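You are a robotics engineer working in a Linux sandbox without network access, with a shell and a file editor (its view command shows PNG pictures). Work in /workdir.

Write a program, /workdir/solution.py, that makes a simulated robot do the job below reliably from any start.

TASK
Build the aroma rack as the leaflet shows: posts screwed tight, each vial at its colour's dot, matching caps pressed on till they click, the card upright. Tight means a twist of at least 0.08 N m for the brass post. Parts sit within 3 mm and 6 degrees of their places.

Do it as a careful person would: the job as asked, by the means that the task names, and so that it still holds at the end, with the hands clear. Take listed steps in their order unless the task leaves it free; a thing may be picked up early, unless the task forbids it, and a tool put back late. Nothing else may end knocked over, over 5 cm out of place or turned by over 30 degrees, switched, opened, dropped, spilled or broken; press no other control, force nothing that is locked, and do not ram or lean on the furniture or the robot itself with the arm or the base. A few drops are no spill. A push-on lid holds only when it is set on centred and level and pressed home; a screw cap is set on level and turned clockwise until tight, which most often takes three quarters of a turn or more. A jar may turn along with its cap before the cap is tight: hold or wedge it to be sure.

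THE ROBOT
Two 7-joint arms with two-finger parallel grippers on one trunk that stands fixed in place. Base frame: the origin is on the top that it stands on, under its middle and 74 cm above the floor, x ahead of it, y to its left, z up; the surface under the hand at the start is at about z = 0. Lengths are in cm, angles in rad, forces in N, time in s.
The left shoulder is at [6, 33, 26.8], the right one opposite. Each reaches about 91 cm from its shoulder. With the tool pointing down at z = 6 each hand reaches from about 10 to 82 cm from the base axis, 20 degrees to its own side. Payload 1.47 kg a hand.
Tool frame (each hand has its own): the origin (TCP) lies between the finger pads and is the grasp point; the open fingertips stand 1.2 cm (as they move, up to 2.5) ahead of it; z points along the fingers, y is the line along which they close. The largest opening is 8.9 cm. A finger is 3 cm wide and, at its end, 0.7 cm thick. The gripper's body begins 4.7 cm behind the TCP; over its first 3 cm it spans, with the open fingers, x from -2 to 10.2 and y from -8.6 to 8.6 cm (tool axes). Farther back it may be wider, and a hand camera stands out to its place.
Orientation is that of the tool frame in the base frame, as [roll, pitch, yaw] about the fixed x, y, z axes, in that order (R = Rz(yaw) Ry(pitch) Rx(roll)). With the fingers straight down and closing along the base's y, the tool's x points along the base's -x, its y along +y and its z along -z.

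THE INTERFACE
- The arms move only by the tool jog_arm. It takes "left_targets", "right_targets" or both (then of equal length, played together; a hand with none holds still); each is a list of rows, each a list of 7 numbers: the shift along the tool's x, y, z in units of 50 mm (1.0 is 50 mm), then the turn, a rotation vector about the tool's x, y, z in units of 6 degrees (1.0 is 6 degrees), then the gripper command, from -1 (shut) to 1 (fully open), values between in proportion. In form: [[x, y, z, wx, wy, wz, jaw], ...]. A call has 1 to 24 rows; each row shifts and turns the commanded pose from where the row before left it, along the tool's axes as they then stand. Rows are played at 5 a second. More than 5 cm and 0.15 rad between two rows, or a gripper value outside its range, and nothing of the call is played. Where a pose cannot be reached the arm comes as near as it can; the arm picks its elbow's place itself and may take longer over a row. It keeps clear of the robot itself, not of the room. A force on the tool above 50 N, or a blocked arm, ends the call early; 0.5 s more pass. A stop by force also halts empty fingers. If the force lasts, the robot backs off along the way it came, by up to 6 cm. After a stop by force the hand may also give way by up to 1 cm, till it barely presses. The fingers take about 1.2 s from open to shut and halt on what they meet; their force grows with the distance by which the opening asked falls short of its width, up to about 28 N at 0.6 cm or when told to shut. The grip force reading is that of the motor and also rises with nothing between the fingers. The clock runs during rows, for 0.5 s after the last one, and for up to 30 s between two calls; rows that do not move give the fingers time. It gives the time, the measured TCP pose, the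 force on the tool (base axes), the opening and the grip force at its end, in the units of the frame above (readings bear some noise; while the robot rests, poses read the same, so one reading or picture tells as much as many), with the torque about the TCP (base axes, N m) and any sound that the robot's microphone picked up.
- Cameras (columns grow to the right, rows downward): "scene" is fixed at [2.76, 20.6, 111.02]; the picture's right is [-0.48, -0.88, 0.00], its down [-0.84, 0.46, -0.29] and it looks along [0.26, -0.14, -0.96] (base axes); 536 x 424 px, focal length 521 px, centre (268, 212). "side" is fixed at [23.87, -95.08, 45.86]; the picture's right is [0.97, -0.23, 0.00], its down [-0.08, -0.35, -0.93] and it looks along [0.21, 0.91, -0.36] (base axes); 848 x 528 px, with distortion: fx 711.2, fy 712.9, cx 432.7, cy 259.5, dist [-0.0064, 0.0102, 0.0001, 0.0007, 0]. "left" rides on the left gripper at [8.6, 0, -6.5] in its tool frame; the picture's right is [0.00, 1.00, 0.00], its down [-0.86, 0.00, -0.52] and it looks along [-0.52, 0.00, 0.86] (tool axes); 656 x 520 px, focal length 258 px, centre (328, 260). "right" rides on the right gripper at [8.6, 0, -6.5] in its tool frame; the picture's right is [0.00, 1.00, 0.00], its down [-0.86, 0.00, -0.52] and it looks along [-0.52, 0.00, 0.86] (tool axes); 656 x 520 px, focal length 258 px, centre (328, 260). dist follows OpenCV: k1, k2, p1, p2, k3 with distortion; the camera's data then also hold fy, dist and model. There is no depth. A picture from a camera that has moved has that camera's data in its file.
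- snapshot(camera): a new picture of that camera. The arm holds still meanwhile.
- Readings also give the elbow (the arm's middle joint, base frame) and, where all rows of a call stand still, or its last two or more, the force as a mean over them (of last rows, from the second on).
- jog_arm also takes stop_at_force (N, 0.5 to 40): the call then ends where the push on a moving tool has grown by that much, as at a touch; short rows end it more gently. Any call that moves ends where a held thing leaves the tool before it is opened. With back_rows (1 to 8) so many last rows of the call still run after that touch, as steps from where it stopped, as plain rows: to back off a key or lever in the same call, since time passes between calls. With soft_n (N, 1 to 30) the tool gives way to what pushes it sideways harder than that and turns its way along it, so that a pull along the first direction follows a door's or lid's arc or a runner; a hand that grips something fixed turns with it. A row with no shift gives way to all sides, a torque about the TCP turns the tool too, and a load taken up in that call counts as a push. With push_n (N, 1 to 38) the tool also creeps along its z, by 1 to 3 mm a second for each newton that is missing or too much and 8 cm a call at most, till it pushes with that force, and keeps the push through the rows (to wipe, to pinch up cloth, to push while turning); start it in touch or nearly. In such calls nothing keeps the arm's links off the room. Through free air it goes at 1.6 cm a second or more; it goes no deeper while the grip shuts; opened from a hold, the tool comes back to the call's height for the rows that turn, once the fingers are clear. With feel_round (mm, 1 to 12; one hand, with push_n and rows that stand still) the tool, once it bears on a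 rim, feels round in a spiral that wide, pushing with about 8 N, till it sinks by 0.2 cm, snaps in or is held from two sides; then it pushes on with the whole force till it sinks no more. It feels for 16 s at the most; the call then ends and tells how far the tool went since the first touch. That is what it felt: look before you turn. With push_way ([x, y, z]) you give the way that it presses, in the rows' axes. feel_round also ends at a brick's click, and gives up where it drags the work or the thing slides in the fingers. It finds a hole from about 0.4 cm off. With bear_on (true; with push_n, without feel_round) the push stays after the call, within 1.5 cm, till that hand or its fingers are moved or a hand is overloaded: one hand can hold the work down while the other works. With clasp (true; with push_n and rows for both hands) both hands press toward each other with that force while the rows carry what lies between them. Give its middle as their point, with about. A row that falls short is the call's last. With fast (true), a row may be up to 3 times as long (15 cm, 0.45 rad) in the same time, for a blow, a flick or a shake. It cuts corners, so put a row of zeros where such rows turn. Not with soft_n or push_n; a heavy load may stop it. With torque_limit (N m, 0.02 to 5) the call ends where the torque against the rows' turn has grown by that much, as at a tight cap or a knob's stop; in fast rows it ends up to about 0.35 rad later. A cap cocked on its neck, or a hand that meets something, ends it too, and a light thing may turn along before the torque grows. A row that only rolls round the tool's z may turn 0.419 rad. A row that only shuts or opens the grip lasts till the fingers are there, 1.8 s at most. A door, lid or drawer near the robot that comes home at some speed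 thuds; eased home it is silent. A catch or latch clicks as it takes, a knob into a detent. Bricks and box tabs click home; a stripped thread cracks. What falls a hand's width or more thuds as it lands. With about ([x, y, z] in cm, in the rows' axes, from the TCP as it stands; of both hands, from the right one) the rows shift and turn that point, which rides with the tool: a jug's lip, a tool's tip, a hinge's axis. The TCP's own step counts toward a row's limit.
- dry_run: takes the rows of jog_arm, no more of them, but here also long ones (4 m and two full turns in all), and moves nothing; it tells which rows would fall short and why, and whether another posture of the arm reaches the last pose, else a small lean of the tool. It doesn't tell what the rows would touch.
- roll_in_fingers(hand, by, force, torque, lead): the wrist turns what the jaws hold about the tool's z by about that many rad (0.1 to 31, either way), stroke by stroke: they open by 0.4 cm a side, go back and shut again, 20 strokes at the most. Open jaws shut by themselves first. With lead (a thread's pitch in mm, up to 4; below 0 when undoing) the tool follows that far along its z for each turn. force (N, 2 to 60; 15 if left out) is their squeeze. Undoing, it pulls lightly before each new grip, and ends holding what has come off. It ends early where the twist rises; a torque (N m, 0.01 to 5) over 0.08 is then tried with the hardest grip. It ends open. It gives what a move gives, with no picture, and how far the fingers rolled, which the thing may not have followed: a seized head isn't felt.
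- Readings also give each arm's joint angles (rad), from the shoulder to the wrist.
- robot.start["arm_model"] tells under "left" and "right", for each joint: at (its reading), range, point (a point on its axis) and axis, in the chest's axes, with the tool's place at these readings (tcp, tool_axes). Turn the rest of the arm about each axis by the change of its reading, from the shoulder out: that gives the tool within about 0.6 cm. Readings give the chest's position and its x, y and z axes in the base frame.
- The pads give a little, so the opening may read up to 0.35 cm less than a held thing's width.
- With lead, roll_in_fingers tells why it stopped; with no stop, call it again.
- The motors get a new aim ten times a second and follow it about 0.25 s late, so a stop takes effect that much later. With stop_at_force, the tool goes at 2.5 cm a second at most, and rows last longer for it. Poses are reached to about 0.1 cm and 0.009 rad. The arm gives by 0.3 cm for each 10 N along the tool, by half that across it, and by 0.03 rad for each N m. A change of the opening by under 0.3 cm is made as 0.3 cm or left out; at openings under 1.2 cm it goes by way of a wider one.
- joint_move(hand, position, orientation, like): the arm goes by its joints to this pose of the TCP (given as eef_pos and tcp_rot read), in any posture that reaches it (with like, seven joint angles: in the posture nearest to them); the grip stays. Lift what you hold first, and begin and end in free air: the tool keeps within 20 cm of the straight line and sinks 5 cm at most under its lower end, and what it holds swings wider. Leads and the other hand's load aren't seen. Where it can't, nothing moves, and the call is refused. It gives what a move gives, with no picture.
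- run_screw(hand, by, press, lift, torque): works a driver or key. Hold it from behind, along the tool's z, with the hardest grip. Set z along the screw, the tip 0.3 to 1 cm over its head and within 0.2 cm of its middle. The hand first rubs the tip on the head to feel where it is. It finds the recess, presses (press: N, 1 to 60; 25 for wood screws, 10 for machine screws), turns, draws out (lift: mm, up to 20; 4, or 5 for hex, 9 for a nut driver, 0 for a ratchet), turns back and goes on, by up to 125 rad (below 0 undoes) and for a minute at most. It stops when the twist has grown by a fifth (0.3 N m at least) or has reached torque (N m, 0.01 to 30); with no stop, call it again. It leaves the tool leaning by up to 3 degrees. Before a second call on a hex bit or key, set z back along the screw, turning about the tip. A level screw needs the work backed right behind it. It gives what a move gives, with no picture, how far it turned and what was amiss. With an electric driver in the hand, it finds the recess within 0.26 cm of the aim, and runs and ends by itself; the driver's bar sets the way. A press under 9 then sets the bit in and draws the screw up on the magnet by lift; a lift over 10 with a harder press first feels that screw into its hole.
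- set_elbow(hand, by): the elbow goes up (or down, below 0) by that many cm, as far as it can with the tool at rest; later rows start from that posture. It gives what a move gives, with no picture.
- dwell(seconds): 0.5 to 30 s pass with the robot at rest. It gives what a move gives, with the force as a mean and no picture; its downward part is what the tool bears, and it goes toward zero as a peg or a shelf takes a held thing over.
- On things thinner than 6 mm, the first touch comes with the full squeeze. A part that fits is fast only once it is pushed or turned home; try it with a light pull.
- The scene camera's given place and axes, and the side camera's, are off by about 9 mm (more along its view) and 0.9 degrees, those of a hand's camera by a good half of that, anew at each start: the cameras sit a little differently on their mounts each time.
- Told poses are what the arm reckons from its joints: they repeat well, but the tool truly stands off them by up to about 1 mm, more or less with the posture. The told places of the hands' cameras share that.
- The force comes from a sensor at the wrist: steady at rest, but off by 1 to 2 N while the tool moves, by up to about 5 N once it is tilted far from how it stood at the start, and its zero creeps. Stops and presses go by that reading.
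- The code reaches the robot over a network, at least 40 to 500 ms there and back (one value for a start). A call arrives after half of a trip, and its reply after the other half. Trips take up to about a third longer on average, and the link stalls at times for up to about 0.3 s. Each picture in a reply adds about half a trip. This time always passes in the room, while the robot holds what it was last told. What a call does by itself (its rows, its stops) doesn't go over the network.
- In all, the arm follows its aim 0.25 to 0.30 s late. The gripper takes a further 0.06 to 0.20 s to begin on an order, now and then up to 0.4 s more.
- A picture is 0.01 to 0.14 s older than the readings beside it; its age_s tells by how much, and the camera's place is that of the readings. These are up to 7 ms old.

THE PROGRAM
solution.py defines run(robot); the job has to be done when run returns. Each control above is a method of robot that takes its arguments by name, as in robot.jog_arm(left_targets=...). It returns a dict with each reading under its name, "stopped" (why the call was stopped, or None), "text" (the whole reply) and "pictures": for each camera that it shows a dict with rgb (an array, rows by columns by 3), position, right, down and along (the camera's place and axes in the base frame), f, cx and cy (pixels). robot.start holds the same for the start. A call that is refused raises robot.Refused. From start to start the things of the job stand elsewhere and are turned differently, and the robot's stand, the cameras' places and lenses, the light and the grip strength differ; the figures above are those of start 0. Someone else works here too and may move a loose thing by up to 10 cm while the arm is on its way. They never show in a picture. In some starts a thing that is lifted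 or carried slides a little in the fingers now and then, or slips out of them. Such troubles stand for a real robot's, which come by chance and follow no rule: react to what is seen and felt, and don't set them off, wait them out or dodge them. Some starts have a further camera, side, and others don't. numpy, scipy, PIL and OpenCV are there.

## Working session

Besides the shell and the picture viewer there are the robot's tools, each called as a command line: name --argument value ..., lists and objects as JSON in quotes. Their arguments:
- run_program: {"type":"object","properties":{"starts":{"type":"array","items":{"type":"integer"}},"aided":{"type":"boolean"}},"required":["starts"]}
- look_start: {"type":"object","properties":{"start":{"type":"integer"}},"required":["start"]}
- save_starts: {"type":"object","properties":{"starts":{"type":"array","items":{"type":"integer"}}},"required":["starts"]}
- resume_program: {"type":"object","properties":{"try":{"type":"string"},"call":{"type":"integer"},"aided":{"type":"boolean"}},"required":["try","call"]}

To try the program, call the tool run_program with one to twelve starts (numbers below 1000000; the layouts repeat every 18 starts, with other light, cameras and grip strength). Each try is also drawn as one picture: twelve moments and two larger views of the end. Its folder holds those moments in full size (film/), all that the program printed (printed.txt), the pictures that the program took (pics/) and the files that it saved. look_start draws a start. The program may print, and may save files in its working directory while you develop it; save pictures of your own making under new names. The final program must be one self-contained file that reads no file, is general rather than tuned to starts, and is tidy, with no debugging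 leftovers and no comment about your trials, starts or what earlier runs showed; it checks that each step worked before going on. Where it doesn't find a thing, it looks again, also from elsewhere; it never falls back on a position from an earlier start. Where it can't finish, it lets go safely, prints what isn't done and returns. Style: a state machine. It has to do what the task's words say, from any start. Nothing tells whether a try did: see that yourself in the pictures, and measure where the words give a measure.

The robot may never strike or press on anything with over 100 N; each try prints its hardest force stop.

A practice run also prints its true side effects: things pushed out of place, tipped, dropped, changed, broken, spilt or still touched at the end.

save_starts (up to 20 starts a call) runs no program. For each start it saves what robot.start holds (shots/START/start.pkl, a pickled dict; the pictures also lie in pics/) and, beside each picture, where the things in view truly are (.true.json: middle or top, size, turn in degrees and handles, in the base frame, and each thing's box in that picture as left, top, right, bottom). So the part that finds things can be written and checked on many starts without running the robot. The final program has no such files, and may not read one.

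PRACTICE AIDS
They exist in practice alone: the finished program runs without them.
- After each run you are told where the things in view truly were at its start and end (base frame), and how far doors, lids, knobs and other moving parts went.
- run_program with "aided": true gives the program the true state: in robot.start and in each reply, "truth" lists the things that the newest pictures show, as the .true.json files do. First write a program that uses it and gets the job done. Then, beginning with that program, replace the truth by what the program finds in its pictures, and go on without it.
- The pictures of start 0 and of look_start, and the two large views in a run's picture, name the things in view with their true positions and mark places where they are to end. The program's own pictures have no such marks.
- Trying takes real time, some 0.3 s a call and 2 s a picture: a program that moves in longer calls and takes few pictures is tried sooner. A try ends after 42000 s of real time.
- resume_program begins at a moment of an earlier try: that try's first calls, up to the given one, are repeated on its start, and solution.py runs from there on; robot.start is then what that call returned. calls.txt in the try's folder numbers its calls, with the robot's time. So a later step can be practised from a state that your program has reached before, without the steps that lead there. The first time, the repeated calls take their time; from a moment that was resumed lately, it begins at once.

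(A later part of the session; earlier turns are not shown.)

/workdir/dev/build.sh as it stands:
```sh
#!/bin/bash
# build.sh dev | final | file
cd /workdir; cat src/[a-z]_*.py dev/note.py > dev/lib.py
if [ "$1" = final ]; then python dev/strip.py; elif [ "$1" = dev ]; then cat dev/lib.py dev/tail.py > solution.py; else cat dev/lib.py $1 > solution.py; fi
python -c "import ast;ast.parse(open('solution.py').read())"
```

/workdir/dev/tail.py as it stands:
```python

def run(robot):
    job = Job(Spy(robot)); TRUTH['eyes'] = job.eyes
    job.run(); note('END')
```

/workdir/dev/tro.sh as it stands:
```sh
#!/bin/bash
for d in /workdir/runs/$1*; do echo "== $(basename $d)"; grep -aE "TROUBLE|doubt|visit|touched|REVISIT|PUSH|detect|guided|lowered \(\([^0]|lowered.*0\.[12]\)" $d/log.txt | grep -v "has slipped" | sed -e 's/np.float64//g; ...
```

```bash
cd /workdir; dev/tro.sh 042 8; grep -a "slipped" runs/042*/log.txt | cut -c1-120; dev/build.sh final; wc -l solution.py; awk 'length>120{print FILENAME": "FNR}' solution.py; python -m pyflakes solution.py 2>&1 | head; grep -nE "open\(|pickle|truth|print\(|sleep" solution.py
```

```text
== 042_start416
[79 116s p24] detect post 2 0.52 [13.15 20.7 2.2 ] | err [0.23 0.32 0.57] tilt 90 est 107.3
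[210 433s p60] TROUBLE take the right hand : the held thing left the tool
[216 440s p62] detect post 2 0.81 [34.72 1.95 0.92] | err [-0.07 -0.05 0.02] tilt 0 est 0.1
[542 1052s p154] guided 0.42 
[548 1059s p155] guided 0.42 
== 042_start418
[207 506s p60] doubt yellow cap 0.00 | err [ 1.53 -7.75 0.06] tilt 0 est 0.5
[219 526s p63] detect yellow cap 0.78 [ 30.36 -13.04 0.94] | err [-0.04 -0.05 0.06] tilt 0 est 0.7
[541 1221s p155] lowered ((0.1), (0.0)) [ 0.01 -0.01 1.05] [1. 0. 0.] right joints allow a turn about the tool's z of: [4.887, -3.
[545 1226s p156] lowered ((-0.1), (0.0)) [0.03 0.02 1.12] [1.3 0.8 0.6] right joints allow a turn about the tool's z of: [4.887, -
[549 1231s p157] lowered ((0.0), (0.1)) [-0.06 0.05 0.99] [ 0.7 0.3 -0.1] right joints allow a turn about the tool's z of: [4.887,
[553 1236s p158] lowered ((0.0), (-0.1)) [ 0.07 -0.01 1.08] [0.9 0. 0.9] right joints allow a turn about the tool's z of: [4.887, 
[557 1241s p159] lowered ((0.2), (0.0)) [-0.08 -0.03 1.11] [ 1.2 -0.4 0.8] right joints allow a turn about the tool's z of: [4.887
[561 1245s p160] lowered ((-0.2), (0.0)) [0.03 0. 1.17] [ 0.9 -0.3 1.3] right joints allow a turn about the tool's z of: [4.887, -
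== 042_start420
[75 129s p22] detect black cap 0.20 [ 46.69 -38.64 0.01] | err [51.69 -6.24 0.03] tilt 0 est 0.4
[82 170s p24] detect black cap 0.85 [ -5.11 -32.46 0. ] | err [-0.11 -0.06 0.03] tilt 0 est 0.2
[100 203s p29] doubt rail 0.14 | err [-0.07 -0.05 0.09] tilt 4 est 3.9
[523 1174s p145] lowered ((0.1), (0.0)) [ 0. -0. 1.22] [-0.4 0.3 0.3] right joints allow a turn about the tool's z of: [4.189, -3.
[527 1178s p146] lowered ((-0.1), (0.0)) [ 0.01 -0.02 1.15] [-0.4 -0.1 0.2] right joints allow a turn about the tool's z of: [3.66
[531 1183s p147] lowered ((0.0), (0.1)) [-0.02 -0. 1.15] [-0.1 0.8 0.2] right joints allow a turn about the tool's z of: [4.014, -
[535 1188s p148] lowered ((0.0), (-0.1)) [-0. 0.01 1.14] [0. 0.4 0.3] right joints allow a turn about the tool's z of: [4.189, -3.
[539 1193s p149] lowered ((0.2), (0.0)) [-0.03 -0.01 1.13] [-0.1 0.3 0.2] right joints allow a turn about the tool's z of: [4.189,
== 042_start422
[66 119s p20] detect post 2 0.47 [ 9.15 -25.24 -0.02] | err [0.1 0.66 0.51] tilt 90 est 61.5
[143 283s p42] TROUBLE set_down the left arm : the held thing left the tool
[149 294s p44] detect post 1 0.71 [38.95 16.42 1.83] | err [-0.1 0.08 0.06] tilt 90 est 91.3
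[163 323s p47] touched [-0.27 -0.18 6. ] right hand out of reach, approached as far as the arm can: row 1 (row 1: the arm is stret
[163 323s p47] TROUBLE take the post 1 could not be reached 
[237 547s p66] detect post 2 0.63 [ 9.36 -20.72 0.59] | err [-0.09 0. 0.11] tilt 90 est 83.6
[331 830s p90] TROUBLE take the left hand : the held thing left the tool
[491 1148s p139] TROUBLE insert the left arm : the held thing left the tool
== 042_start424
[579 1147s p167] guided 0.41 
[585 1154s p168] guided 0.41 
[591 1160s p169] guided 0.41 
[597 1167s p170] guided 0.41 
== 042_start426
[149 374s p42] TROUBLE take the post 2 is not at its place 
[157 391s p44] detect post 2 0.85 [ 5.8 17.26 0.81] | err [-0.02 0.05 0.05] tilt 90 est 89.1
[563 1193s p158] guided 0.39 
[569 1201s p159] guided 0.39 
== 042_start428
[601 1226s p169] lowered ((0.1), (0.0)) [ 0. -0.01 -0.07] [-0.4 -0.1 1. ] right joints allow a turn about the tool's z of: [4.538,
[605 1231s p170] guided 0.41 
== 042_start430
[146 250s p41] TROUBLE take the post 1 has left its place 
[154 260s p43] detect post 1 0.64 [27.56 -4.72 1.77] | err [ 0.13 -0.01 0.05] tilt 90 est 90.3
[316 695s p89] lowered ((0.1), (0.0)) [-0.01 0.02 -0.01] [-1.2 0.8 0.9] right joints allow a turn about the tool's z of: [0.873, -
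[388 814s p111] lowered ((0.1), (0.0)) [-0.07 0. -0.01] [0. 0.6 0.4] left joints allow a turn about the tool's z of: [2.793, -4.88
runs/042_start416/log.txt:[210 433s p60] TROUBLE put_back the post 2 has slipped out of the fingers 
runs/042_start422/log.txt:[143 283s p42] TROUBLE put_back the post 1 has slipped out of the fingers 
runs/042_start422/log.txt:[331 830s p90] TROUBLE put_back the rail has slipped out of the fingers 
runs/042_start422/log.txt:[491 1148s p139] TROUBLE put_back the red cap has slipped out of the fingers 
runs/042_start422/log.txt:[548 1249s p155] TROUBLE put_back the red cap has slipped out of the fingers 
runs/042_start422/log.txt:[776 1670s p216] TROUBLE put_back the card has slipped out of the fingers 
runs/042_start422/log.txt:[801 1716s p224] TROUBLE put_back the card has slipped out of the fingers 
runs/042_start424/log.txt:[95 170s p28] TROUBLE set_down the base has slipped out of the fingers 
2633 solution.py
python3.13: No module named pyflakes
2627:                print(f"While stopping: {trouble}.")
2629:        print(f"Not done ({self.trouble}): {', '.join(missing)}." if missing else "The aroma rack is built.")
```

```bash
cd /workdir; cat src/f_see.py; sed -n 1,235p src/g_find.py
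```

```text
# ---------------------------------------------------------------------------------------------
# Pictures, and fitting the parts' outlines to their edges
# ---------------------------------------------------------------------------------------------

CHANNEL_WEIGHTS = np.array([1.0, 1.5, 1.5], np.float32)
CLEAR_EDGE = 2.0
# Each colour's hue in degrees, and the chroma from which it stands out from wood and board.
HUES = {"red": (23, 9), "yellow": (93, 24), "green": (150, 3), "purple": (-50, 6)}
# How far, in cm, one round after the other of a fit looks for edges.
CLOSE = (0.15, 0.1, 0.06, 0.05, 0.05)
NEAR = (0.4, 0.3, 0.2) + CLOSE
WIDE = (1.2, 1.0, 0.8, 0.6, 0.5) + NEAR


def finger_solids(opening):
    """What the gripper hides of its own camera's picture, in the tool frame."""
    tip, pad = reach_of_tips(opening), opening / 2
    solids = [box((8.0, 30, 6), z=-10.5)]
    for side in (-1, 1):
        solids += [box((3.3, 0.95, 2.0), 0, side * (pad + 0.35), tip - 1.85),
                   box((3.5, 1.6, 4.0), 0, side * (pad + 0.65), tip - 5.3),
                   box((4.2, 6.5, 5.0), 0, side * (pad + 2.6), tip - 8.9)]
    return solids


class View:
    """A hand camera's picture; mounts holds what is known of how each camera sits off its place."""

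    def __init__(self, picture, told, hand, tool, opening, mounts):
        self.told, self.hand, self.tool, self.mounts = told, hand, tool, mounts
        self.focus = float(picture["f"])
        self.centre = np.array([picture["cx"], picture["cy"]], float) - 0.5
        rgb = cv2.GaussianBlur(np.asarray(picture["rgb"])[:, :, :3].astype(np.float32) / 255, (0, 0), 0.7)
        self.lab = cv2.cvtColor(rgb, cv2.COLOR_RGB2Lab) * CHANNEL_WEIGHTS
        self.warmth = np.log((rgb[..., 0] + rgb[..., 1] + 0.06) / (2 * rgb[..., 2] + 0.06)).astype(np.float16)
        self.size, self.known = np.array(rgb.shape[1::-1]), {}
        self.fingers = [solid.moved(tool) for solid in finger_solids(opening)]
        pixels = np.mgrid[:self.size[0]:8, :self.size[1]:8].T
        rays = np.dstack([(pixels - self.centre) / self.focus, np.ones(pixels.shape[:2])])
        clear = self.shows(apply(self.frame, 40 * rays.reshape(-1, 3)), border=-1).reshape(pixels.shape[:2])
        self.clear = cv2.erode(clear.astype(np.float32), None)

    @property
    def frame(self):
        return self.told @ self.mounts[self.hand]

    def likeness(self, colour):
        """How much each pixel looks like the colour, from 0 to 1."""
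        if colour not in self.known:
            self.known[colour] = (255 * np.clip(np.min(self.colour_tests(colour), 0), 0, 1) + 0.5).astype(np.uint8)
        return self.known[colour] * np.float32(1 / 255)

    def colour_tests(self, colour):
        """Images that all reach 1 where a pixel has the colour."""
        light, a, b = cv2.split(self.lab / CHANNEL_WEIGHTS)
        warmth = self.warmth.astype(np.float32)
        if colour == "warm":
            return [warmth + 0.3]
        if colour == "brass":
            usual = np.median(warmth[::8, ::8][(self.clear > 0) & (b[::8, ::8] > np.percentile(b[::8, ::8], 30))])
            return [(warmth - usual - 0.12) / 0.3, (b - 1.3 * np.abs(a)) / 5]
        if colour == "speckled":
            return [np.sqrt(np.abs(cv2.cornerMinEigenVal(light, 7))) / 2 - 0.25]
        if colour == "black":
            return [(7 - b) / 4, (b + 14) / 4, (8 - np.abs(a)) / 4, (62 - light) / 15]
        hue, least = HUES[colour]
        cos, sin = math.cos(hue * DEG), math.sin(hue * DEG)
        return [(a * cos + b * sin - 1.5 * np.abs(b * cos - a * sin) - least) / 10]

    def project(self, points):
        local = apply(inverse(self.frame), points)
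        return self.centre + self.focus * local[..., :2] / np.maximum(local[..., 2:], 0.1)

    def shows(self, points, solids=(), border=4):
        pixels, eye = self.project(points), self.frame[:3, 3]
        shown = ((pixels > border) & (pixels < self.size - 1 - border)).all(-1)
        for solid in near_sight((*solids, *self.fingers), points[shown], eye) if shown.any() else ():
            shown[shown] = ~solid.hides(points[shown], eye)
        return shown

    @staticmethod
    def read(image, pixels):
        """The image's values at a two-dimensional array of pixels."""
        return cv2.remap(image, pixels.astype(np.float32), None, cv2.INTER_LINEAR, borderMode=cv2.BORDER_REPLICATE)

    def edges(self, points, tangents, reach):
        """Looks across each stretch of outline: its normal, and the offset and strength of the edge."""
        pixels = self.project(points)
        along = unit(self.project(points + 0.01 * tangents) - pixels)
        across = along[:, ::-1] * (1, -1)
        steps = np.arange(-math.ceil(reach) - 2, math.ceil(reach) + 2.1, 0.5)
        line = pixels[:, None] + steps[:, None] * across[:, None]
        profile = sum(self.read(self.lab, line + shift * along[:, None]) for shift in (-1.2, 0, 1.2)) / 3
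        slope = np.linalg.norm(profile[:, 4:] - profile[:, :-4], axis=-1) / 2
        before, middle, after = slope[:, :-2], slope[:, 1:-1], slope[:, 2:]
        offsets = steps[3:-3] + 0.25 * (after - before) / np.maximum(2 * middle - before - after, 1e-6)
        strength = middle ** 2 / (middle ** 2 + CLEAR_EDGE ** 2) * np.sqrt(middle / (slope.max(1)[:, None] + 1e-6))
        strength *= (middle >= before) & (middle > after)
        best = np.argmax(strength * np.exp(-(steps[3:-3] / reach) ** 2), 1)
        rows = np.arange(len(points))
        return across, np.clip(offsets[rows, best], -reach - 1, reach + 1), strength[rows, best]


class Outline:
    """The edges of a shape, as points with tangents; those of round sides depend on the eye."""

    def __init__(self, solids, spacing):
        self.solids, self.spacing = solids, spacing
        self.points, self.tangents, self.sides = np.zeros((0, 3)), np.zeros((0, 3)), []

    def add(self, points, tangents):
        self.points = np.vstack([self.points, points])
        self.tangents = np.vstack([self.tangents, np.broadcast_to(tangents, np.shape(points))])
        return self

    def spread(self, start, end):
        count = max(1, round(length(end - start) / self.spacing))
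        return start + (np.arange(count)[:, None] + 0.5) / count * (end - start)

    def line(self, start, end):
        start, end = np.array(start, float), np.array(end, float)
        return self.add(self.spread(start, end), unit(end - start))

    def rectangle(self, size, x, y, z):
        corners = np.array([(-1, -1, 0), (1, -1, 0), (1, 1, 0), (-1, 1, 0)]) * (size[0] / 2, size[1] / 2, 0)
        for start, end in zip(corners, np.roll(corners, 1, 0)):
            self.line(start + (x, y, z), end + (x, y, z))
        return self

    def uprights(self, size):
        for x, y in itertools.product((-size[0] / 2, size[0] / 2), (-size[1] / 2, size[1] / 2)):
            self.line((x, y, 0), (x, y, size[2]))
        return self.rectangle(size, 0, 0, 0)

    def circles(self, radius, xs, y, z):
        count = max(10, round(2 * math.pi * radius / min(self.spacing, 0.45)))
        outward = np.array([level(angle) for angle in np.arange(count) * 2 * math.pi / count])
        for x in xs:
            self.add(radius * outward + (x, y, z), np.cross(EZ, outward))
        return self

    def drum(self, radius, low, high, ends=(0, 1)):
        self.sides.append((radius, self.spread(low * EZ, high * EZ)))
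        for end in ends:
            self.circles(radius, [0], 0, (low, high)[end])
        return self

    def joined(self, other, shift):
        """This outline together with another, which is shifted."""
        both = Outline(self.solids + [solid.moved(pose(shift)) for solid in other.solids], self.spacing)
        return both.add(self.points, self.tangents).add(other.points + shift, other.tangents)

    def seen(self, frame, view, hiders=()):
        """The points and tangents, in the base frame, that the view shows of the shape."""
        points, tangents = [self.points], [self.tangents]
        eye = apply(inverse(frame), view.frame[:3, 3])
        for radius, axis in self.sides:
            if length(eye[:2]) > 1.5 * radius:
                for side in (-1, 1):
                    points.append(axis + radius * level(heading(eye) + side * math.acos(radius / length(eye[:2]))))
                    tangents.append(np.tile(EZ, (len(axis), 1)))
        points, tangents = apply(frame, np.vstack(points)), np.vstack(tangents) @ frame[:3, :3].T
        shown = view.shows(points, [*hiders, *(solid.moved(frame) for solid in self.solids)])
        return points[shown], tangents[shown]


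def board_outline():
    outline = Outline([], 1.0).rectangle(BOARD, 0, 0, BOARD_TOP)
    for x, y in BOARD_RINGS:
        outline.circles(RING_RADIUS, [x], y, BOARD_TOP + RING_HEIGHT)
    return outline


def dotted_card_outline():
    outline = Outline(SHAPES["card"], 0.3).rectangle(CARD, 0, 0, CARD[2]).uprights(CARD)
    outward = np.array([turn(EY * angle * DEG) @ EX for angle in range(0, 360, 36)])
    for dot, face in itertools.product(CARD_DOTS, (1, -1)):
        outline.add(dot * (face, face, 1) + CARD_DOT_RADIUS * outward, np.cross(EY, outward))
    return outline


OUTLINES = {
    "board": board_outline(),
    "base": Outline(SHAPES["base"], 0.8).rectangle(BASE, 0, 0, BASE[2])
    .circles(HOLE_RADIUS, ROW_X + HOLES, ROW_Y, BASE[2]).circles(DOT_RIM_RADIUS, ROW_X + HOLES, DOT_Y, DOT_Z)
    .circles(DOT_RADIUS, ROW_X + HOLES, DOT_Y, DOT_Z).rectangle(HOLDER, SLOT_X, ROW_Y, BASE[2] + HOLDER[2]),
    "rail": Outline(SHAPES["rail"], 0.6).rectangle(RAIL, 0, 0, RAIL[2]).circles(HOLE_RADIUS, HOLES, 0, RAIL[2])
    .circles(PIN_HOLE_RADIUS, (-PIN_HOLE_X, PIN_HOLE_X), 0, RAIL[2]),
    "card": Outline(SHAPES["card"], 0.3).rectangle(CARD, 0, 0, CARD[2]).uprights(CARD),
    "dotted card": dotted_card_outline(),
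    "post": Outline(SHAPES["post"], 0.2).drum(POST_RADIUS, 0, POST_SHOULDER)
    .drum(PIN_RADIUS, POST_SHOULDER, PIN_TOP, []).circles(0.2, [0], 0, POST_LENGTH),
    "vial": Outline(SHAPES["vial"], 0.2).drum(VIAL_RADIUS, *BAND).drum(STOPPER_RADIUS, *STOPPER),
    "cap": Outline(SHAPES["cap"], 0.2).drum(CAP_RADIUS, 0, CAP_RIM),
    "open cap": Outline(SHAPES["cap"], 0.2).drum(CAP_RADIUS, 0, CAP_RIM).circles(CAP_BORE, [0], 0, 0)}
OUTLINES["rack"] = OUTLINES["base"].joined(OUTLINES["rail"], (ROW_X, ROW_Y, BASE[2] + POST_SHOULDER))


def fit(outline, frame, views, doubt, reaches=NEAR, pivot=None, hiders=(), calibrate=None):
    """Moves an outline onto the edges in the views; gives its pose.

    doubt says how far the pose may be off along and about the axes of the pivot.  With calibrate,
    the doubt of the cameras' mounts, these are corrected as well.
    """
    pivot = pose(frame[:3, 3]) if pivot is None else pivot
    mounts = views[0].mounts
    hands = sorted({view.hand for view in views}) if calibrate is not None else []
    prior = np.concatenate([doubt] + [calibrate] * len(hands)) ** -2.0
    total = np.concatenate([np.zeros(6)] + [[*mounts[h][:3, 3], *turn_vector(mounts[h][:3, :3])] for h in hands])
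    in_pivot = inverse(pivot) @ frame
    for distance in reaches:
        normal, pull = np.diag(prior), -prior * total
        for view in views:
            points, tangents = outline.seen(frame, view, hiders)
            if len(points) < 4:
                continue
            camera = view.frame
            local = apply(inverse(camera), points)
            reach = float(np.clip(distance * view.focus / local[:, 2].mean(), 1.5, 20))
            across, offsets, strength = view.edges(points, tangents, reach)
            slope = np.column_stack([across, -(across * local[:, :2]).sum(1) / local[:, 2]])
            slope *= view.focus / local[:, 2:]
            turned = slope @ camera[:3, :3].T @ pivot[:3, :3]
            rows = np.zeros((len(points), len(prior)))
            rows[:, :6] = np.hstack([turned, np.cross(apply(inverse(pivot), points) - total[:3], turned)])
            if hands:
                first = 6 + 6 * hands.index(view.hand)
                rows[:, first:first + 6] = -np.hstack([slope, np.cross(local, slope)])
            weights = strength / (1 + (2 * offsets / reach) ** 2) / (0.6 * reach) ** 2
            normal += rows.T @ (weights[:, None] * rows)
            pull += rows.T @ (weights * offsets)
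        total = total + np.linalg.solve(normal, pull)
        frame = pivot @ twist(total[:6]) @ in_pivot
        for index, hand in enumerate(hands, 1):
            mounts[hand] = twist(total[6 * index:6 * index + 6])
    return frame


def support(outline, frame, views, hiders=()):
    """How well edges bear out the outline, from 0 to 1, and in how many whole views' worth."""
    found, count = 0.0, 0
    for view in views:
        points, tangents = outline.seen(frame, view, hiders)
        if len(points) >= 4:
            _, offsets, strength = view.edges(points, tangents, 2.0)
            found += (strength * np.exp(-offsets ** 2 / 2)).sum()
            count += len(points)
    return found / max(count, 1), count / len(outline.points)


# ---------------------------------------------------------------------------------------------
# Finding the parts in pictures
# ---------------------------------------------------------------------------------------------

TABLE_LOW, TABLE_HIGH = np.array([-14.0, -68.0]), np.array([76.0, 70.0])
PIN_CONTRAST, HOLLOW_SHADE, FILLING = 12.0, 0.16, np.linspace(1.2, 4.0, 6)
# Steps along, up and about a fallen part from which it is fitted again.
RESTARTS = np.array([(x, 0, z, 0, lean, 0) for x, z, lean in (
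    (0, 0, 0), (0.6, 0, 0), (-0.6, 0, 0), (0, 0.6, 0), (0, -0.6, 0), (0, 0, 0.25), (0, 0, -0.25))], float)
MOUNT_DOUBT = np.array([0.3, 0.3, 0.8, 0.01, 0.01, 0.01])
# Radius, lower and upper end of the coloured stretch of the round parts.
PAINTED = {"post": (POST_RADIUS, 0, POST_SHOULDER), "vial": (VIAL_RADIUS, *BAND), "cap": (CAP_RADIUS, 0, CAP_RIM)}


class TopView:
    """A patch of the table as a grid, on which pictures are laid out as if seen from above."""

    def __init__(self, low=TABLE_LOW, high=TABLE_HIGH, step=0.15):
        self.low, self.step = np.maximum(low, TABLE_LOW), step
        axes = [np.arange(a, max(b, a + 1), step) for a, b in zip(self.low, np.minimum(high, TABLE_HIGH))]
        self.points = np.stack(np.meshgrid(*axes, [0.0], indexing="ij"), -1)[:, :, 0].astype(np.float32)

    def lay(self, view, image, height):
        """The image on the grid at that height, and how much each cell of it is worth."""
        frame = view.frame.astype(np.float32)
        offsets = self.points - frame[:3, 3]
        offsets[..., 2] += height
        local = cv2.transform(offsets, frame[:3, :3].T)
        pixels = view.centre.astype(np.float32) + view.focus * local[..., :2] / np.maximum(local[..., 2:], 0.1)
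        steepness = -offsets[..., 2] / np.sqrt(np.einsum("ijk,ijk->ij", offsets, offsets))
        worth = view.read(view.clear, pixels / 8) * np.clip(5 * (steepness - 0.5), 0, 1)
        return view.read(image, pixels), worth * cv2.inRange(pixels, (4, 4), tuple(view.size - 5.0)) / 255

    def edge_field(self, views, height):
        """The edges that the views agree on at that height, as doubled angles of their normals."""
        field, total = 0.0, 0.0
        for view in views:
            lab, worth = self.lay(view, view.lab, height)
            dx, dy = (cv2.Sobel(lab, -1, *order, scale=1 / 8) for order in ((0, 1), (1, 0)))
            xx, yy, xy = ((a * b).sum(-1) for a, b in ((dx, dx), (dy, dy), (dx, dy)))
            field = field + np.dstack([xx - yy, 2 * xy]) * (worth / (xx + yy + 1.5 ** 2))[..., None]
            total = total + worth
        return field / np.maximum(total, min(len(views), 1.5))[..., None]

    def match(self, field, outline, yaw=0.0):
        """For each cell, how well the edges follow a flat outline that is centred on it."""
        cells = np.round((outline.points @ turn(EZ * yaw).T)[:, :2] / self.step).astype(int)
        angles = 2 * (np.arctan2(outline.tangents[:, 1], outline.tangents[:, 0]) + yaw)
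        half = np.abs(cells).max(0)
        result = 0.0
        for channel, weights in enumerate((np.cos(angles), np.sin(angles))):
            kernel = np.zeros(2 * half + 1, np.float32)
            np.add.at(kernel, tuple((cells + half).T), -weights / len(cells))
            result = result + cv2.filter2D(field[..., channel], -1, kernel, borderType=cv2.BORDER_CONSTANT)
        return result

    def rings(self, field, radius):
        return self.match(field, Outline([], 0.1).circles(radius, [0], 0, 0))

    def peaks(self, scores, count, apart=1.2, least=0.0):
        size = 2 * round(apart / self.step) + 1
        tops = (scores >= cv2.dilate(scores, np.ones((size, size), np.uint8))) & (scores > least)
        return self.points[tops][np.argsort(-scores[tops])[:count]].astype(float)

    def read(self, scores, points):
        cells = ((points[..., :2] - self.low) / self.step)[..., ::-1].astype(np.float32)
        return cv2.remap(scores, cells, None, cv2.INTER_LINEAR)

    def rows(self, combs, count, yaws):
        """Poses at which rows of five circles, given as (ring scores, sideways offset), fit best."""
        middles = self.peaks(combs[0][0], 60)
        if not len(middles):
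            return []
        along = np.array([level(yaw) for yaw in yaws])
        scores = np.mean([np.sqrt(np.maximum(self.read(cv2.dilate(rings, None), middles[:, None] + x * along
                                                       + y * np.cross(EZ, along)), 0))
                          for rings, y in combs for x in HOLES], 0)
        return [(scores[index].max(), flat_pose(*middles[index], yaws[scores[index].argmax()]))
                for index in np.argsort(-scores.max(1))[:count]]

    def colour_map(self, views, colour, height):
        """How much the views agree on seeing the colour at that height over each cell."""
        agreed, total = 0.0, 0.0
        for view in views:
            layer, worth = self.lay(view, view.likeness(colour), height)
            agreed, total = agreed + layer * worth, total + worth
        return agreed / np.maximum(total, 0.7)


def patch_around(point, reach):
    return TopView(point[:2] - reach, point[:2] + reach)


def middle_of(part, frame=None):
    frame = part.pose if frame is None else frame
    return apply(frame, EZ * HEIGHTS[part.kind] / 2)


def is_fallen(part):
    return part.kind in PAINTED and abs(part.pose[2, 2]) < 0.97


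def nearest_views(views, point, count, hiders=()):
    views = [view for view in views if view.shows(point[None], hiders, 12)[0]]
    return sorted(views, key=lambda view: length(view.frame[:3, 3] - point))[:count]


def doubt_of(shift, rise, lean, spin):
    return np.array([shift, shift, rise, lean, lean, spin])


def fit_lying(outline, frame, middle, views, reaches, hiders=(), rise=0.3, lean=0.15):
    """Fits a round part that lies on its side, or leans on a low edge."""
    pivot = flat_pose(*middle, heading(frame[:3, 2]))
    return fit(outline, frame, views, np.array([0.6, 0.6, rise, 1e-3, lean, 0.25]), reaches, pivot, hiders)


def colour_share(part, frame, views, hiders=(), colour=None):
    """How much of the part's coloured stretch has its colour, if the part were at that pose."""
    radius, low, high = PAINTED[part.kind]
    outward = np.array([level(angle) for angle in np.arange(16) * math.pi / 8])
    shares = np.array([0.2, 0.4, 0.6, 0.8])
    points = (radius * outward + np.multiply.outer(low + shares * (high - low), EZ)[:, None]).reshape(-1, 3)
    normals = np.tile(outward, (4, 1))
    if part.kind != "vial":
        points = np.vstack([points, 0.7 * radius * outward + high * EZ, 0.7 * radius * outward])
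        normals = np.vstack([normals, np.tile(EZ, (16, 1)), np.tile(-EZ, (16, 1))])
    points, normals, found = apply(frame, points), normals @ frame[:3, :3].T, []
    for view in views:
        shown = view.shows(points, hiders) & ((unit(view.frame[:3, 3] - points) * normals).sum(1) > 0.25)
        if shown.any():
            image = view.likeness(colour or part.colour or "brass")
            found += list(view.read(image, view.project(points[shown])[None])[0])
    return float(np.mean(found)) if len(found) >= 4 else None


def find_board(views):
    """Matches the board's edges and rings; beyond its end lies warmer wood, unlike beyond the table's."""
    top, outline = TopView(step=0.25), Outline([], 1.0).rectangle(BOARD, 0, 0, BOARD_TOP)
    field, warmth = top.edge_field(views, BOARD_TOP), cv2.blur(top.colour_map(views, "warm", BOARD_TOP), (9, 90))
    rings = cv2.dilate(top.rings(top.edge_field(views, BOARD_TOP + RING_HEIGHT), RING_RADIUS), None, iterations=2)
    beyond, within = (top.read(warmth, top.points - (BOARD[1] / 2 + step) * EY) for step in (2.5, -2.5))
    likely = (np.abs(top.points[..., 0] - 33) < 14) & (np.abs(top.points[..., 1]) < 20)
    scores = {}
    for yaw in np.arange(-6, 6.1, 0.5) * DEG:
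        ringed = sum(top.read(rings, top.points + turn(EZ * yaw) @ (x, y, 0)) for x, y in BOARD_RINGS)
        scores[yaw] = likely * (top.match(field, outline, yaw) + 0.2 * ringed + np.minimum(beyond - within, 0.04))
    yaw = max(scores, key=lambda angle: scores[angle].max())
    note("board", scores[yaw].max(), np.where(np.abs(top.points[..., 1] - top.points.reshape(-1, 3)[scores[yaw].argmax()][1]) > 3, scores[yaw], 0).max())
    frame = flat_pose(*top.points.reshape(-1, 3)[scores[yaw].argmax()], yaw)
    frame = fit(outline, frame, views, doubt_of(0.5, 1e-3, 1e-4, 0.01))
    return frame if support(outline, frame, views)[0] > 0.15 else None


def find_base(views, world, top):
    """Looks in each view by itself, so that the cameras need not be calibrated yet."""
    guesses, outline = [], OUTLINES["base" if world.rail.seat is None else "rack"]
    for view in views:
        field = top.edge_field([view], BASE[2] + 0.5)
        dots, yaws = top.rings(field, 0.8), np.arange(360) * DEG
        if world.rail.seat is None:
            rows = top.rows([(top.rings(field, HOLE_RADIUS), 0.0), (dots, DOT_Y - ROW_Y)], 2, yaws)
        else:
            rows = [(score, frame @ flat_pose(x, 0, 0, yaw) @ pose((0, ROW_Y - DOT_Y, 0)))
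                    for score, frame in top.rows([(dots, 0.0)], 1, yaws) for x in HOLES[1:4] for yaw in (0, math.pi)]
        guesses += [(score, frame, view) for score, frame in rows]
    found = []
    for _, frame, view in sorted(guesses, key=lambda guess: -guess[0])[:5 if world.rail.seat is None else 18]:
        frame = fit(outline, frame @ pose((-ROW_X, -ROW_Y, 0.5)), [view], doubt_of(1.0, 0.6, 0.06, 0.05))
        score, amount = support(outline, frame, [view])
        if score > 0.45 and amount > 0.4 and dot_colours(frame, [view]):
            found.append((score * min(amount, 0.8), frame))
    return max(found, key=lambda entry: entry[0])[1] if found else None


def dot_colours(base, views):
    """The colours of the dots, from the plain end of the base to its card slot; None if unclear."""
    ring = np.array([0.35 * level(angle) for angle in range(6)])
    points = apply(base, (ring + np.array([(ROW_X + x, DOT_Y, DOT_Z) for x in HOLES])[:, None]).reshape(-1, 3))
    table = np.zeros((5, 5))
    for view in views:
        shown = view.shows(points)
        for index, colour in enumerate(COLOURS):
            values = view.read(view.likeness(colour), view.project(points)[None])[0] * shown
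            table[:, index] += values.reshape(5, -1).mean(1)
    rows, columns = linear_sum_assignment(-table)
    return [COLOURS[index] for index in columns] if np.sort(table[rows, columns])[1] > 0.4 else None


def bedded(part, frame, world):
    """A flat part's pose, with the fit's small errors of height and tilt taken out."""
    under = apply(frame, COVERS[part.kind][:, :3]) - COVERS[part.kind][:, 3:] * EZ
    floors, floor = world.floor(under), float(world.floor(frame[:3, 3]))
    if floors.max() == floor and np.abs(under[:, 2] - floor).max() < 0.4:
        return pose((*frame[:2, 3], floor), align(frame[:3, 2], EZ) @ frame[:3, :3])
    return shifted(frame, max(0.0, (floors - under[:, 2]).max()) * EZ)


def find_rail(views, world, top):
    """Looks in all views together, then in each by itself, which also finds a rail that leans on something."""
    outline, hiders, found = OUTLINES["rail"], world.things([world.rail]), []
    pockets = apply(world.base.pose, [(ROW_X + x, ROW_Y, 0) for x in HOLES])
    free = np.all([np.linalg.norm((top.points - pocket)[..., :2], axis=-1) > 1.5 for pocket in pockets], 0)
    starts = [(world.base.pose @ world.free_seats(world.rail)[0], views)]
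    for group in [views] + [[view] for view in nearest_views(views, top.points.mean((0, 1)), 4)]:
        for floor in (BOARD_TOP, 0.4, 0.0, 2.0, BOARD_TOP + BASE[2]):
            rings = top.rings(top.edge_field(group, floor + RAIL[2]), HOLE_RADIUS) * free
            rows = top.rows([(rings, 0.0)], 2, np.arange(180) * DEG)
            starts += [(shifted(frame, floor * EZ), group) for _, frame in rows]
        while starts:
            frame, seen_in = starts.pop()
            near = nearest_views(views, frame[:3, 3], 5) or views
            if seen_in is not views:
                frame = fit(outline, frame, seen_in, doubt_of(1.0, 1.0, 0.1, 0.05), WIDE[2:], hiders=hiders)
            frame = fit(outline, frame, near, doubt_of(1.0, 0.4, 0.05, 0.05), hiders=hiders)
            score, amount = support(outline, frame, near, hiders)
            sunk = bedded(world.rail, frame, world)[2, 3] - frame[2, 3] > 0.5
            found.append((0.0 if sunk else score * min(1, amount / 0.6), frame))
        score, frame = max(found, key=lambda entry: entry[0])
        if score > 0.7:
            break
    return bedded(world.rail, frame, world) if score > 0.45 else None


def find_card(views, world, top):
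    """Looks for the card upright in its stand or its slot, and else wherever it may have fallen."""
    hiders, found = world.things([world.card]), [(0.35, None)]
    stand = world.board @ flat_pose(*BOARD_CARD_STAND, BOARD_TOP, -math.pi / 2)
    for frame in (stand, world.base.pose @ world.free_seats(world.card)[0]):
        near = nearest_views(views, apply(frame, 7 * EZ), 4)
        if near:
            frame = fit(OUTLINES["card"], frame, near, doubt_of(0.3, 0.02, 0.03, 0.03), hiders=hiders)
            score, amount = support(OUTLINES["card"], frame, near, hiders)
```

```bash
cd /workdir; f(){ sed -e 's/np.float64//g; s/; the commanded.*//; s/\(left\|right\) joints allow.*\]//; s/  */ /g' | cut -c1-190; }; awk '/PLAN card/{p=1} p' runs/042_start418/log.txt | grep -v inspect | f; echo ======; awk '$1>="[510" && $1<="[552" && length($1)==4' runs/042_start420/log.txt | f; echo =====;  awk '/PLAN card/{p=1} p' runs/042_start422/log.txt | grep -v inspect | f
```

```text
[515 1174s p148] PLAN card seat right 0.74 0.00 0.29 6.00 
[520 1186s p149] confirm card 0.58 [-0.05 0.04 0. ] | err [ 0.09 -0.08 0.03] tilt 0 est 0.2
[523 1192s p150] confirm card 0.53 [-0.01 -0. 0. ] | err [ 0.08 -0.08 0.03] tilt 0 est 0.2
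[524 1194s p150] grip 0.29 24.60 [0.81 0.21 0.53] 
[525 1194s p151] in hand 0.49 [-0.01 -0.05 0. ] [ 0.1 -0. -0.06] 0.29 | err [ 0.04 -0.05 0.06] tilt 0 est 0.1 true in hand [ 0.11 -0.05 3.45]
[528 1198s p152] in hand 0.48 [-0. -0.01 0. ] [ 0.04 -0.01 -0.02] 0.23 | err [ 0.04 -0.05 0.06] tilt 0 est 0.1 true in hand [ 0.12 -0.07 3.45]
[531 1202s p153] in hand 0.64 [ 0. 0.01 -0.01] [-0.05 0.03 0.05] 0.23 | err [0.06 0.01 0.04] tilt 0 est 0.3 true in hand [ 0.03 -0.07 3.44]
[531 1202s p153] confirm base 0.77 [0.09 0.1 0. ] | err [ 0.12 0.03 -0.54] tilt 0 est 0.3
[532 1209s p153] gauged -0.04 
[535 1213s p154] in hand 0.55 [-0. -0.01 0.03] [ 0.04 -0.04 -0.01] 0.23 | err [0.06 0.02 0.1 ] tilt 0 est 0.4 true in hand [ 0.05 -0.1 3.48]
[535 1213s p154] confirm base 0.48 [-0. 0. 0.] | err [ 0.11 0.03 -0.54] tilt 0 est 0.3
[537 1216s p154] lowered ((0.0), (0.0)) [0.03 0.04 1.09] [ 0.7 -0.1 0.1] 
[538 1216s p155] in hand 0.46 [-0. -0. 0.01] [ 0.01 -0.02 -0.01] 0.23 | err [ 0.08 -0. 0.04] tilt 1 est 0.5 true in hand [ 0.05 -0.06 3.44]
[541 1221s p155] lowered ((0.1), (0.0)) [ 0.01 -0.01 1.05] [1. 0. 0.] 
[542 1221s p156] in hand 0.42 [-0. -0. 0.] [ 0.01 -0.01 -0.01] 0.23 | err [0.03 0.02 0.01] tilt 0 est 0.3 true in hand [ 0.06 -0.05 3.41]
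[545 1226s p156] lowered ((-0.1), (0.0)) [0.03 0.02 1.12] [1.3 0.8 0.6] 
[546 1226s p157] in hand 0.56 [-0. 0. 0.] [-0.01 -0.02 -0.01] 0.23 | err [0.04 0.02 0.1 ] tilt 0 est 0.3 true in hand [ 0.03 -0.08 3.48]
[549 1231s p157] lowered ((0.0), (0.1)) [-0.06 0.05 0.99] [ 0.7 0.3 -0.1] 
[550 1231s p158] in hand 0.44 [-0. -0. -0.] [ 0.02 -0.01 -0. ] 0.23 | err [0.04 0.02 0.09] tilt 1 est 0.5 true in hand [ 0.03 -0.07 3.45]
[553 1236s p158] lowered ((0.0), (-0.1)) [ 0.07 -0.01 1.08] [0.9 0. 0.9] 
[554 1236s p159] in hand 0.47 [-0. -0. 0.] [ 0.02 -0.02 -0. ] 0.23 | err [ 0.03 -0.04 0.02] tilt 0 est 0.2 true in hand [ 0.06 -0.03 3.44]
[557 1241s p159] lowered ((0.2), (0.0)) [-0.08 -0.03 1.11] [ 1.2 -0.4 0.8] 
[558 1241s p160] in hand 0.44 [ 0. 0. -0.] [-0. 0.01 0. ] 0.23 | err [0.06 0.04 0.06] tilt 0 est 0.4 true in hand [ 0.01 -0.06 3.47]
[561 1245s p160] lowered ((-0.2), (0.0)) [0.03 0. 1.17] [ 0.9 -0.3 1.3] 
[562 1245s p161] in hand 0.59 [-0. -0. -0.01] [ 0. -0. -0.01] 0.23 | err [-0.01 -0.03 0.05] tilt 0 est 0.3 true in hand [0.07 0.02 3.43]
[565 1250s p161] lowered ((0.0), (0.2)) [ 0.04 -0.02 1.21] [ 1.1 -0.4 0.7] 
[566 1250s p162] in hand 0.62 [-0. -0. 0.01] [ 0.01 -0.01 0.01] 0.23 | err [-0.02 -0.02 0.08] tilt 0 est 0.5 true in hand [0.06 0.01 3.46]
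[569 1256s p162] lowered ((0.0), (-0.2)) [ 0.04 0.01 -0.01] [ 1.8 -0.4 1.2] 
[572 1258s p163] lean 2.45 0.56 | err [-0.05 0. 0.04] tilt 0 est 2.2
[573 1261s p163] guided 0.41 
[577 1266s p164] lean 2.45 0.57 | err [-0.06 0.03 0.04] tilt 0 est 2.2
[579 1269s p164] guided 0.41 
[583 1274s p165] lean 2.46 0.57 | err [-0.06 0.04 0.04] tilt 0 est 2.2
[585 1278s p165] guided 0.41 
[589 1282s p166] lean 0.95 0.52 | err [ 0.03 -0.02 0.04] tilt 0 est 0.7
[591 1286s p167] confirm base 0.71 [-0.03 -0.03 0. ] | err [ 0.08 -0.01 -0.53] tilt 0 est 0.3
[591 1286s p167] verify 0.89 [-0.01 0.01 -0.04] | err [ 0.02 -0.08 0.01] tilt 0 est 0.3
[591 1286s p167] lean 0.89 0.90 | err [ 0.03 -0.01 0.04] tilt 0 est 0.6
[597 1295s p169] confirm base 0.65 [0.04 0.01 0. ] | err [ 0.13 0. -0.53] tilt 0 est 0.3
[598 1299s p169] END 
======
[510 1151s p142] in hand 0.73 [-0. 0.01 0.01] [-0.08 -0.01 0.01] 0.24 | err [-0.01 -0.63 -0.03] tilt 0 est 0.1 true in hand [ 0.62 -0.03 3.43]
[513 1155s p143] in hand 0.81 [0. 0.01 0.01] [-0.05 0.01 0.03] 0.24 | err [-0.24 -0.61 -0.06] tilt 0 est 0.3 true in hand [ 0.67 -0.01 3.39]
[513 1155s p143] confirm base 0.78 [-0.02 -0.01 0. ] | err [-0.06 -0.04 -0.56] tilt 0 est 0.2
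[514 1162s p143] gauged -0.09 
[517 1166s p144] in hand 0.83 [0. 0. 0.01] [-0.04 0. -0.01] 0.24 | err [-0.23 -0.59 0.08] tilt 0 est 0.2 true in hand [ 0.63 -0.05 3.47]
[517 1166s p144] confirm base 0.47 [-0.02 0.05 -0. ] | err [-0.07 0.01 -0.56] tilt 0 est 0.2
[519 1169s p144] lowered ((0.0), (0.0)) [0.11 0.07 1.17] [-0.5 0.2 0.3] 
[520 1169s p145] in hand 0.88 [-0. -0. 0.01] [-0. -0.01 -0.03] 0.24 | err [-0.25 -0.58 0.05] tilt 0 est 0.2 true in hand [ 0.6 -0.01 3.42]
[523 1174s p145] lowered ((0.1), (0.0)) [ 0. -0. 1.22] [-0.4 0.3 0.3] 
[524 1174s p146] in hand 0.88 [-0. 0. 0.01] [-0.04 -0.01 -0. ] 0.24 | err [-0.23 -0.56 0.06] tilt 0 est 0.6 true in hand [ 0.59 -0.02 3.48]
[527 1178s p146] lowered ((-0.1), (0.0)) [ 0.01 -0.02 1.15] [-0.4 -0.1 0.2] 
[528 1178s p147] in hand 0.87 [-0. 0. 0.01] [-0.02 -0.01 -0.02] 0.24 | err [-0.26 -0.56 -0. ] tilt 0 est 0.1 true in hand [0.6 0.02 3.42]
[531 1183s p147] lowered ((0.0), (0.1)) [-0.02 -0. 1.15] [-0.1 0.8 0.2] 
[532 1183s p148] in hand 0.87 [-0. -0. 0.01] [ 0.01 -0. -0.01] 0.24 | err [-0.26 -0.6 -0.03] tilt 0 est 0.1 true in hand [0.61 0.02 3.43]
[535 1188s p148] lowered ((0.0), (-0.1)) [-0. 0.01 1.14] [0. 0.4 0.3] 
[536 1188s p149] in hand 0.84 [-0. 0. 0.02] [-0.02 -0.01 0. ] 0.24 | err [-0.29 -0.63 -0.02] tilt 0 est 0.5 true in hand [ 0.65 -0.01 3.44]
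[539 1193s p149] lowered ((0.2), (0.0)) [-0.03 -0.01 1.13] [-0.1 0.3 0.2] 
[540 1193s p150] in hand 0.80 [-0. 0. 0.01] [-0.01 -0.01 -0.01] 0.24 | err [-0.2 -0.54 -0.03] tilt 0 est 0.4 true in hand [ 0.59 -0.02 3.44]
[543 1198s p150] lowered ((-0.2), (0.0)) [-0. -0.06 1.08] [0. 0.3 0.5] 
[544 1198s p151] in hand 0.87 [-0. 0. 0.01] [-0. -0.01 0. ] 0.24 | err [-0.18 -0.57 -0.06] tilt 0 est 0.3 true in hand [ 0.61 -0.03 3.41]
[547 1202s p151] lowered ((0.0), (0.2)) [-0.01 0.06 1.08] [-0.1 0. 0.4] 
[548 1202s p152] in hand 0.85 [ 0. -0. 0.01] [ 0.03 0. -0.01] 0.24 | err [-0.25 -0.53 -0.07] tilt 0 est 0.3 true in hand [0.59 0.03 3.42]
[551 1207s p152] lowered ((0.0), (-0.2)) [-0.02 0. 1.07] [-0.2 0.1 0.5] 
[552 1207s p153] in hand 0.87 [-0. 0. 0.01] [ 0. -0. 0.] 0.24 | err [-0.23 -0.57 -0.06] tilt 0 est 0.4 true in hand [0.62 0.01 3.42]
=====
[764 1646s p212] PLAN card seat left 1.37 0.00 0.60 6.00 
[767 1655s p213] confirm card 0.66 [-0.16 0.01 0. ] | err [-0.09 -0.07 0.03] tilt 0 est 0.2
[770 1661s p214] confirm card 0.67 [-0. -0. -0.] | err [-0.1 -0.07 0.03] tilt 0 est 0.2
[771 1663s p214] grip 0.26 24.70 [-0.86 0. -0.2 ] 
[772 1663s p215] in hand 0.73 [-0. 0.05 -0. ] [-0.03 0.02 0.13] 0.26 | err [-0.05 -0.06 0.02] tilt 0 est 0.2 true in hand [0.07 0.09 3.46]
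[775 1667s p216] in hand 0.75 [ 0. 0. -0.02] [-0.01 0.02 0.06] 0.26 | err [-0.01 -0.01 0.04] tilt 0 est 0.2 true in hand [0.02 0.07 3.44]
[776 1670s p216] TROUBLE insert the left arm was stopped: stopped (left hand): the held thing left the tool
[776 1670s p216] TROUBLE put_back the card has slipped out of the fingers 
[782 1681s p218] confirm base 0.62 [-0.01 0.02 0.02] | err [-0.03 -0.01 -0.51] tilt 0 est 0.3
[788 1689s p220] PLAN card seat left 2.38 0.00 0.69 6.00 
[791 1699s p221] confirm card 0.90 [0.03 0. 0. ] | err [-0.05 -0.01 0.14] tilt 98 est 98.0
[794 1706s p222] confirm card 0.88 [-0. -0.02 -0.07] | err [-0.06 -0.03 0.09] tilt 98 est 97.7
[796 1710s p222] grip 7.01 27.60 [-3.05 1.44 -0.91] 
[797 1710s p223] in hand 0.86 [-0.13 -0.03 -0.06] [ 0.05 -0.24 0.02] 7.01 | err [-0.06 -0.01 0.14] tilt 98 est 97.4 true in hand [1.4 0.03 3.49]
[800 1713s p224] in hand 0.89 [-0.02 -0. 0.03] [ 0.01 -0.15 0. ] 7.01 | err [-0.02 -0.03 0.2 ] tilt 98 est 97.3 true in hand [1.31 0. 3.56]
[801 1716s p224] TROUBLE insert the left arm was stopped: stopped (left hand): the held thing left the tool
[801 1716s p224] TROUBLE put_back the card has slipped out of the fingers 
[807 1727s p226] confirm base 0.67 [-0. -0.02 0.01] | err [-0.03 -0.03 -0.5 ] tilt 0 est 0.3
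[813 1738s p228] PLAN card seat right 1.61 0.00 0.44 6.00 
[820 1756s p229] confirm card 0.84 [0.1 0.02 0. ] | err [ 0.03 -0.04 0.05] tilt 90 est 90.0
[823 1762s p230] confirm card 0.65 [-0.05 -0.01 0. ] | err [-0.02 -0.05 0.05] tilt 90 est 90.0
[826 1767s p230] grip 7.01 26.80 [-2.31 0.43 2.17] 
[827 1767s p231] in hand 0.82 [-0.07 -0.01 0.01] [ 0.03 -0.21 0.02] 7.01 | err [ 0.08 -0.06 0.07] tilt 90 est 90.2 true in hand [-1.43 0.03 3.43]
[830 1771s p232] in hand 0.88 [-0.01 -0. -0.01] [ 0. 0.07 -0. ] 7.01 | err [ 0.07 -0.09 0.11] tilt 90 est 90.1 true in hand [-1.46 0.05 3.47]
[833 1777s p233] in hand 0.83 [-0.03 -0. 0.03] [0.02 0.08 0. ] 7.01 | err [ 0.06 0.01 -0.04] tilt 0 est 0.3 true in hand [-1.44 -0.04 3.43]
[833 1777s p233] confirm base 0.37 [ 0.09 -0.06 0. ] | err [ 0.06 -0.09 -0.5 ] tilt 0 est 0.3
[834 1784s p233] gauged -0.16 
[837 1788s p234] in hand 0.79 [-0.11 0. 0.05] [-0. -0.08 -0.01] 7.01 | err [ 0.02 -0.04 -0.05] tilt 0 est 0.3 true in hand [-1.45 -0. 3.36]
[839 1792s p234] lowered ((0.0), (0.0)) [ 0. -0. -0.12] [-2.3 0.3 1.7] 
[842 1797s p235] confirm base 0.60 [-0. 0.02 0. ] | err [ 0.06 -0.07 -0.5 ] tilt 0 est 0.3
[842 1797s p235] verify 0.38 [-0.09 -0.01 0.04] | err [0.35 0. 0.13] tilt 5 est 0.0
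[842 1797s p235] lean 5.40 0.77 | err [ 0.05 -0.01 0.07] tilt 5 est 5.1
[842 1797s p235] TROUBLE verify the card leans in its slot 
[849 1808s p237] confirm card 0.35 [-0.09 -0.27 0. ] | err [ 0.36 -0.27 0.09] tilt 5 est 0.3
[849 1808s p237] REVISIT card 
[852 1812s p238] confirm card 0.51 [-0.08 0.1 -0. ] | err [ 0.27 -0.12 0.09] tilt 5 est 1.3
[855 1821s p239] confirm card 0.48 [-0.06 -0.04 -0.02] | err [ 0.23 -0.15 0.07] tilt 5 est 1.2
[859 1825s p240] lean -5.61 0.80 | err [-0.03 0.01 0.07] tilt 5 est 5.2
[860 1828s p240] guided 0.26 
[864 1833s p241] lean -5.56 0.78 | err [-0.03 -0. 0.07] tilt 5 est 5.2
[866 1836s p241] guided 0.38 
[870 1841s p242] lean -4.89 0.79 | err [0.03 0.01 0.07] tilt 5 est 4.5
[872 1845s p242] guided 0.38 
[876 1850s p243] lean -0.80 0.43 | err [-0.13 -0.14 0.1 ] tilt 2 est 0.4
[878 1853s p244] confirm base 0.68 [ 0.02 -0. 0. ] | err [ 0.02 -0.11 -0.5 ] tilt 0 est 0.4
[878 1853s p244] verify 0.83 [ 0.08 0. -0.05] | err [ 0.02 -0.02 0.04] tilt 2 est 1.1
[878 1853s p244] lean 1.20 0.86 | err [ 0.01 -0. 0.09] tilt 2 est 1.6
[884 1862s p246] confirm base 0.73 [-0.04 0.04 -0. ] | err [-0.03 -0.06 -0.5 ] tilt 0 est 0.4
[886 1867s p246] END 
```

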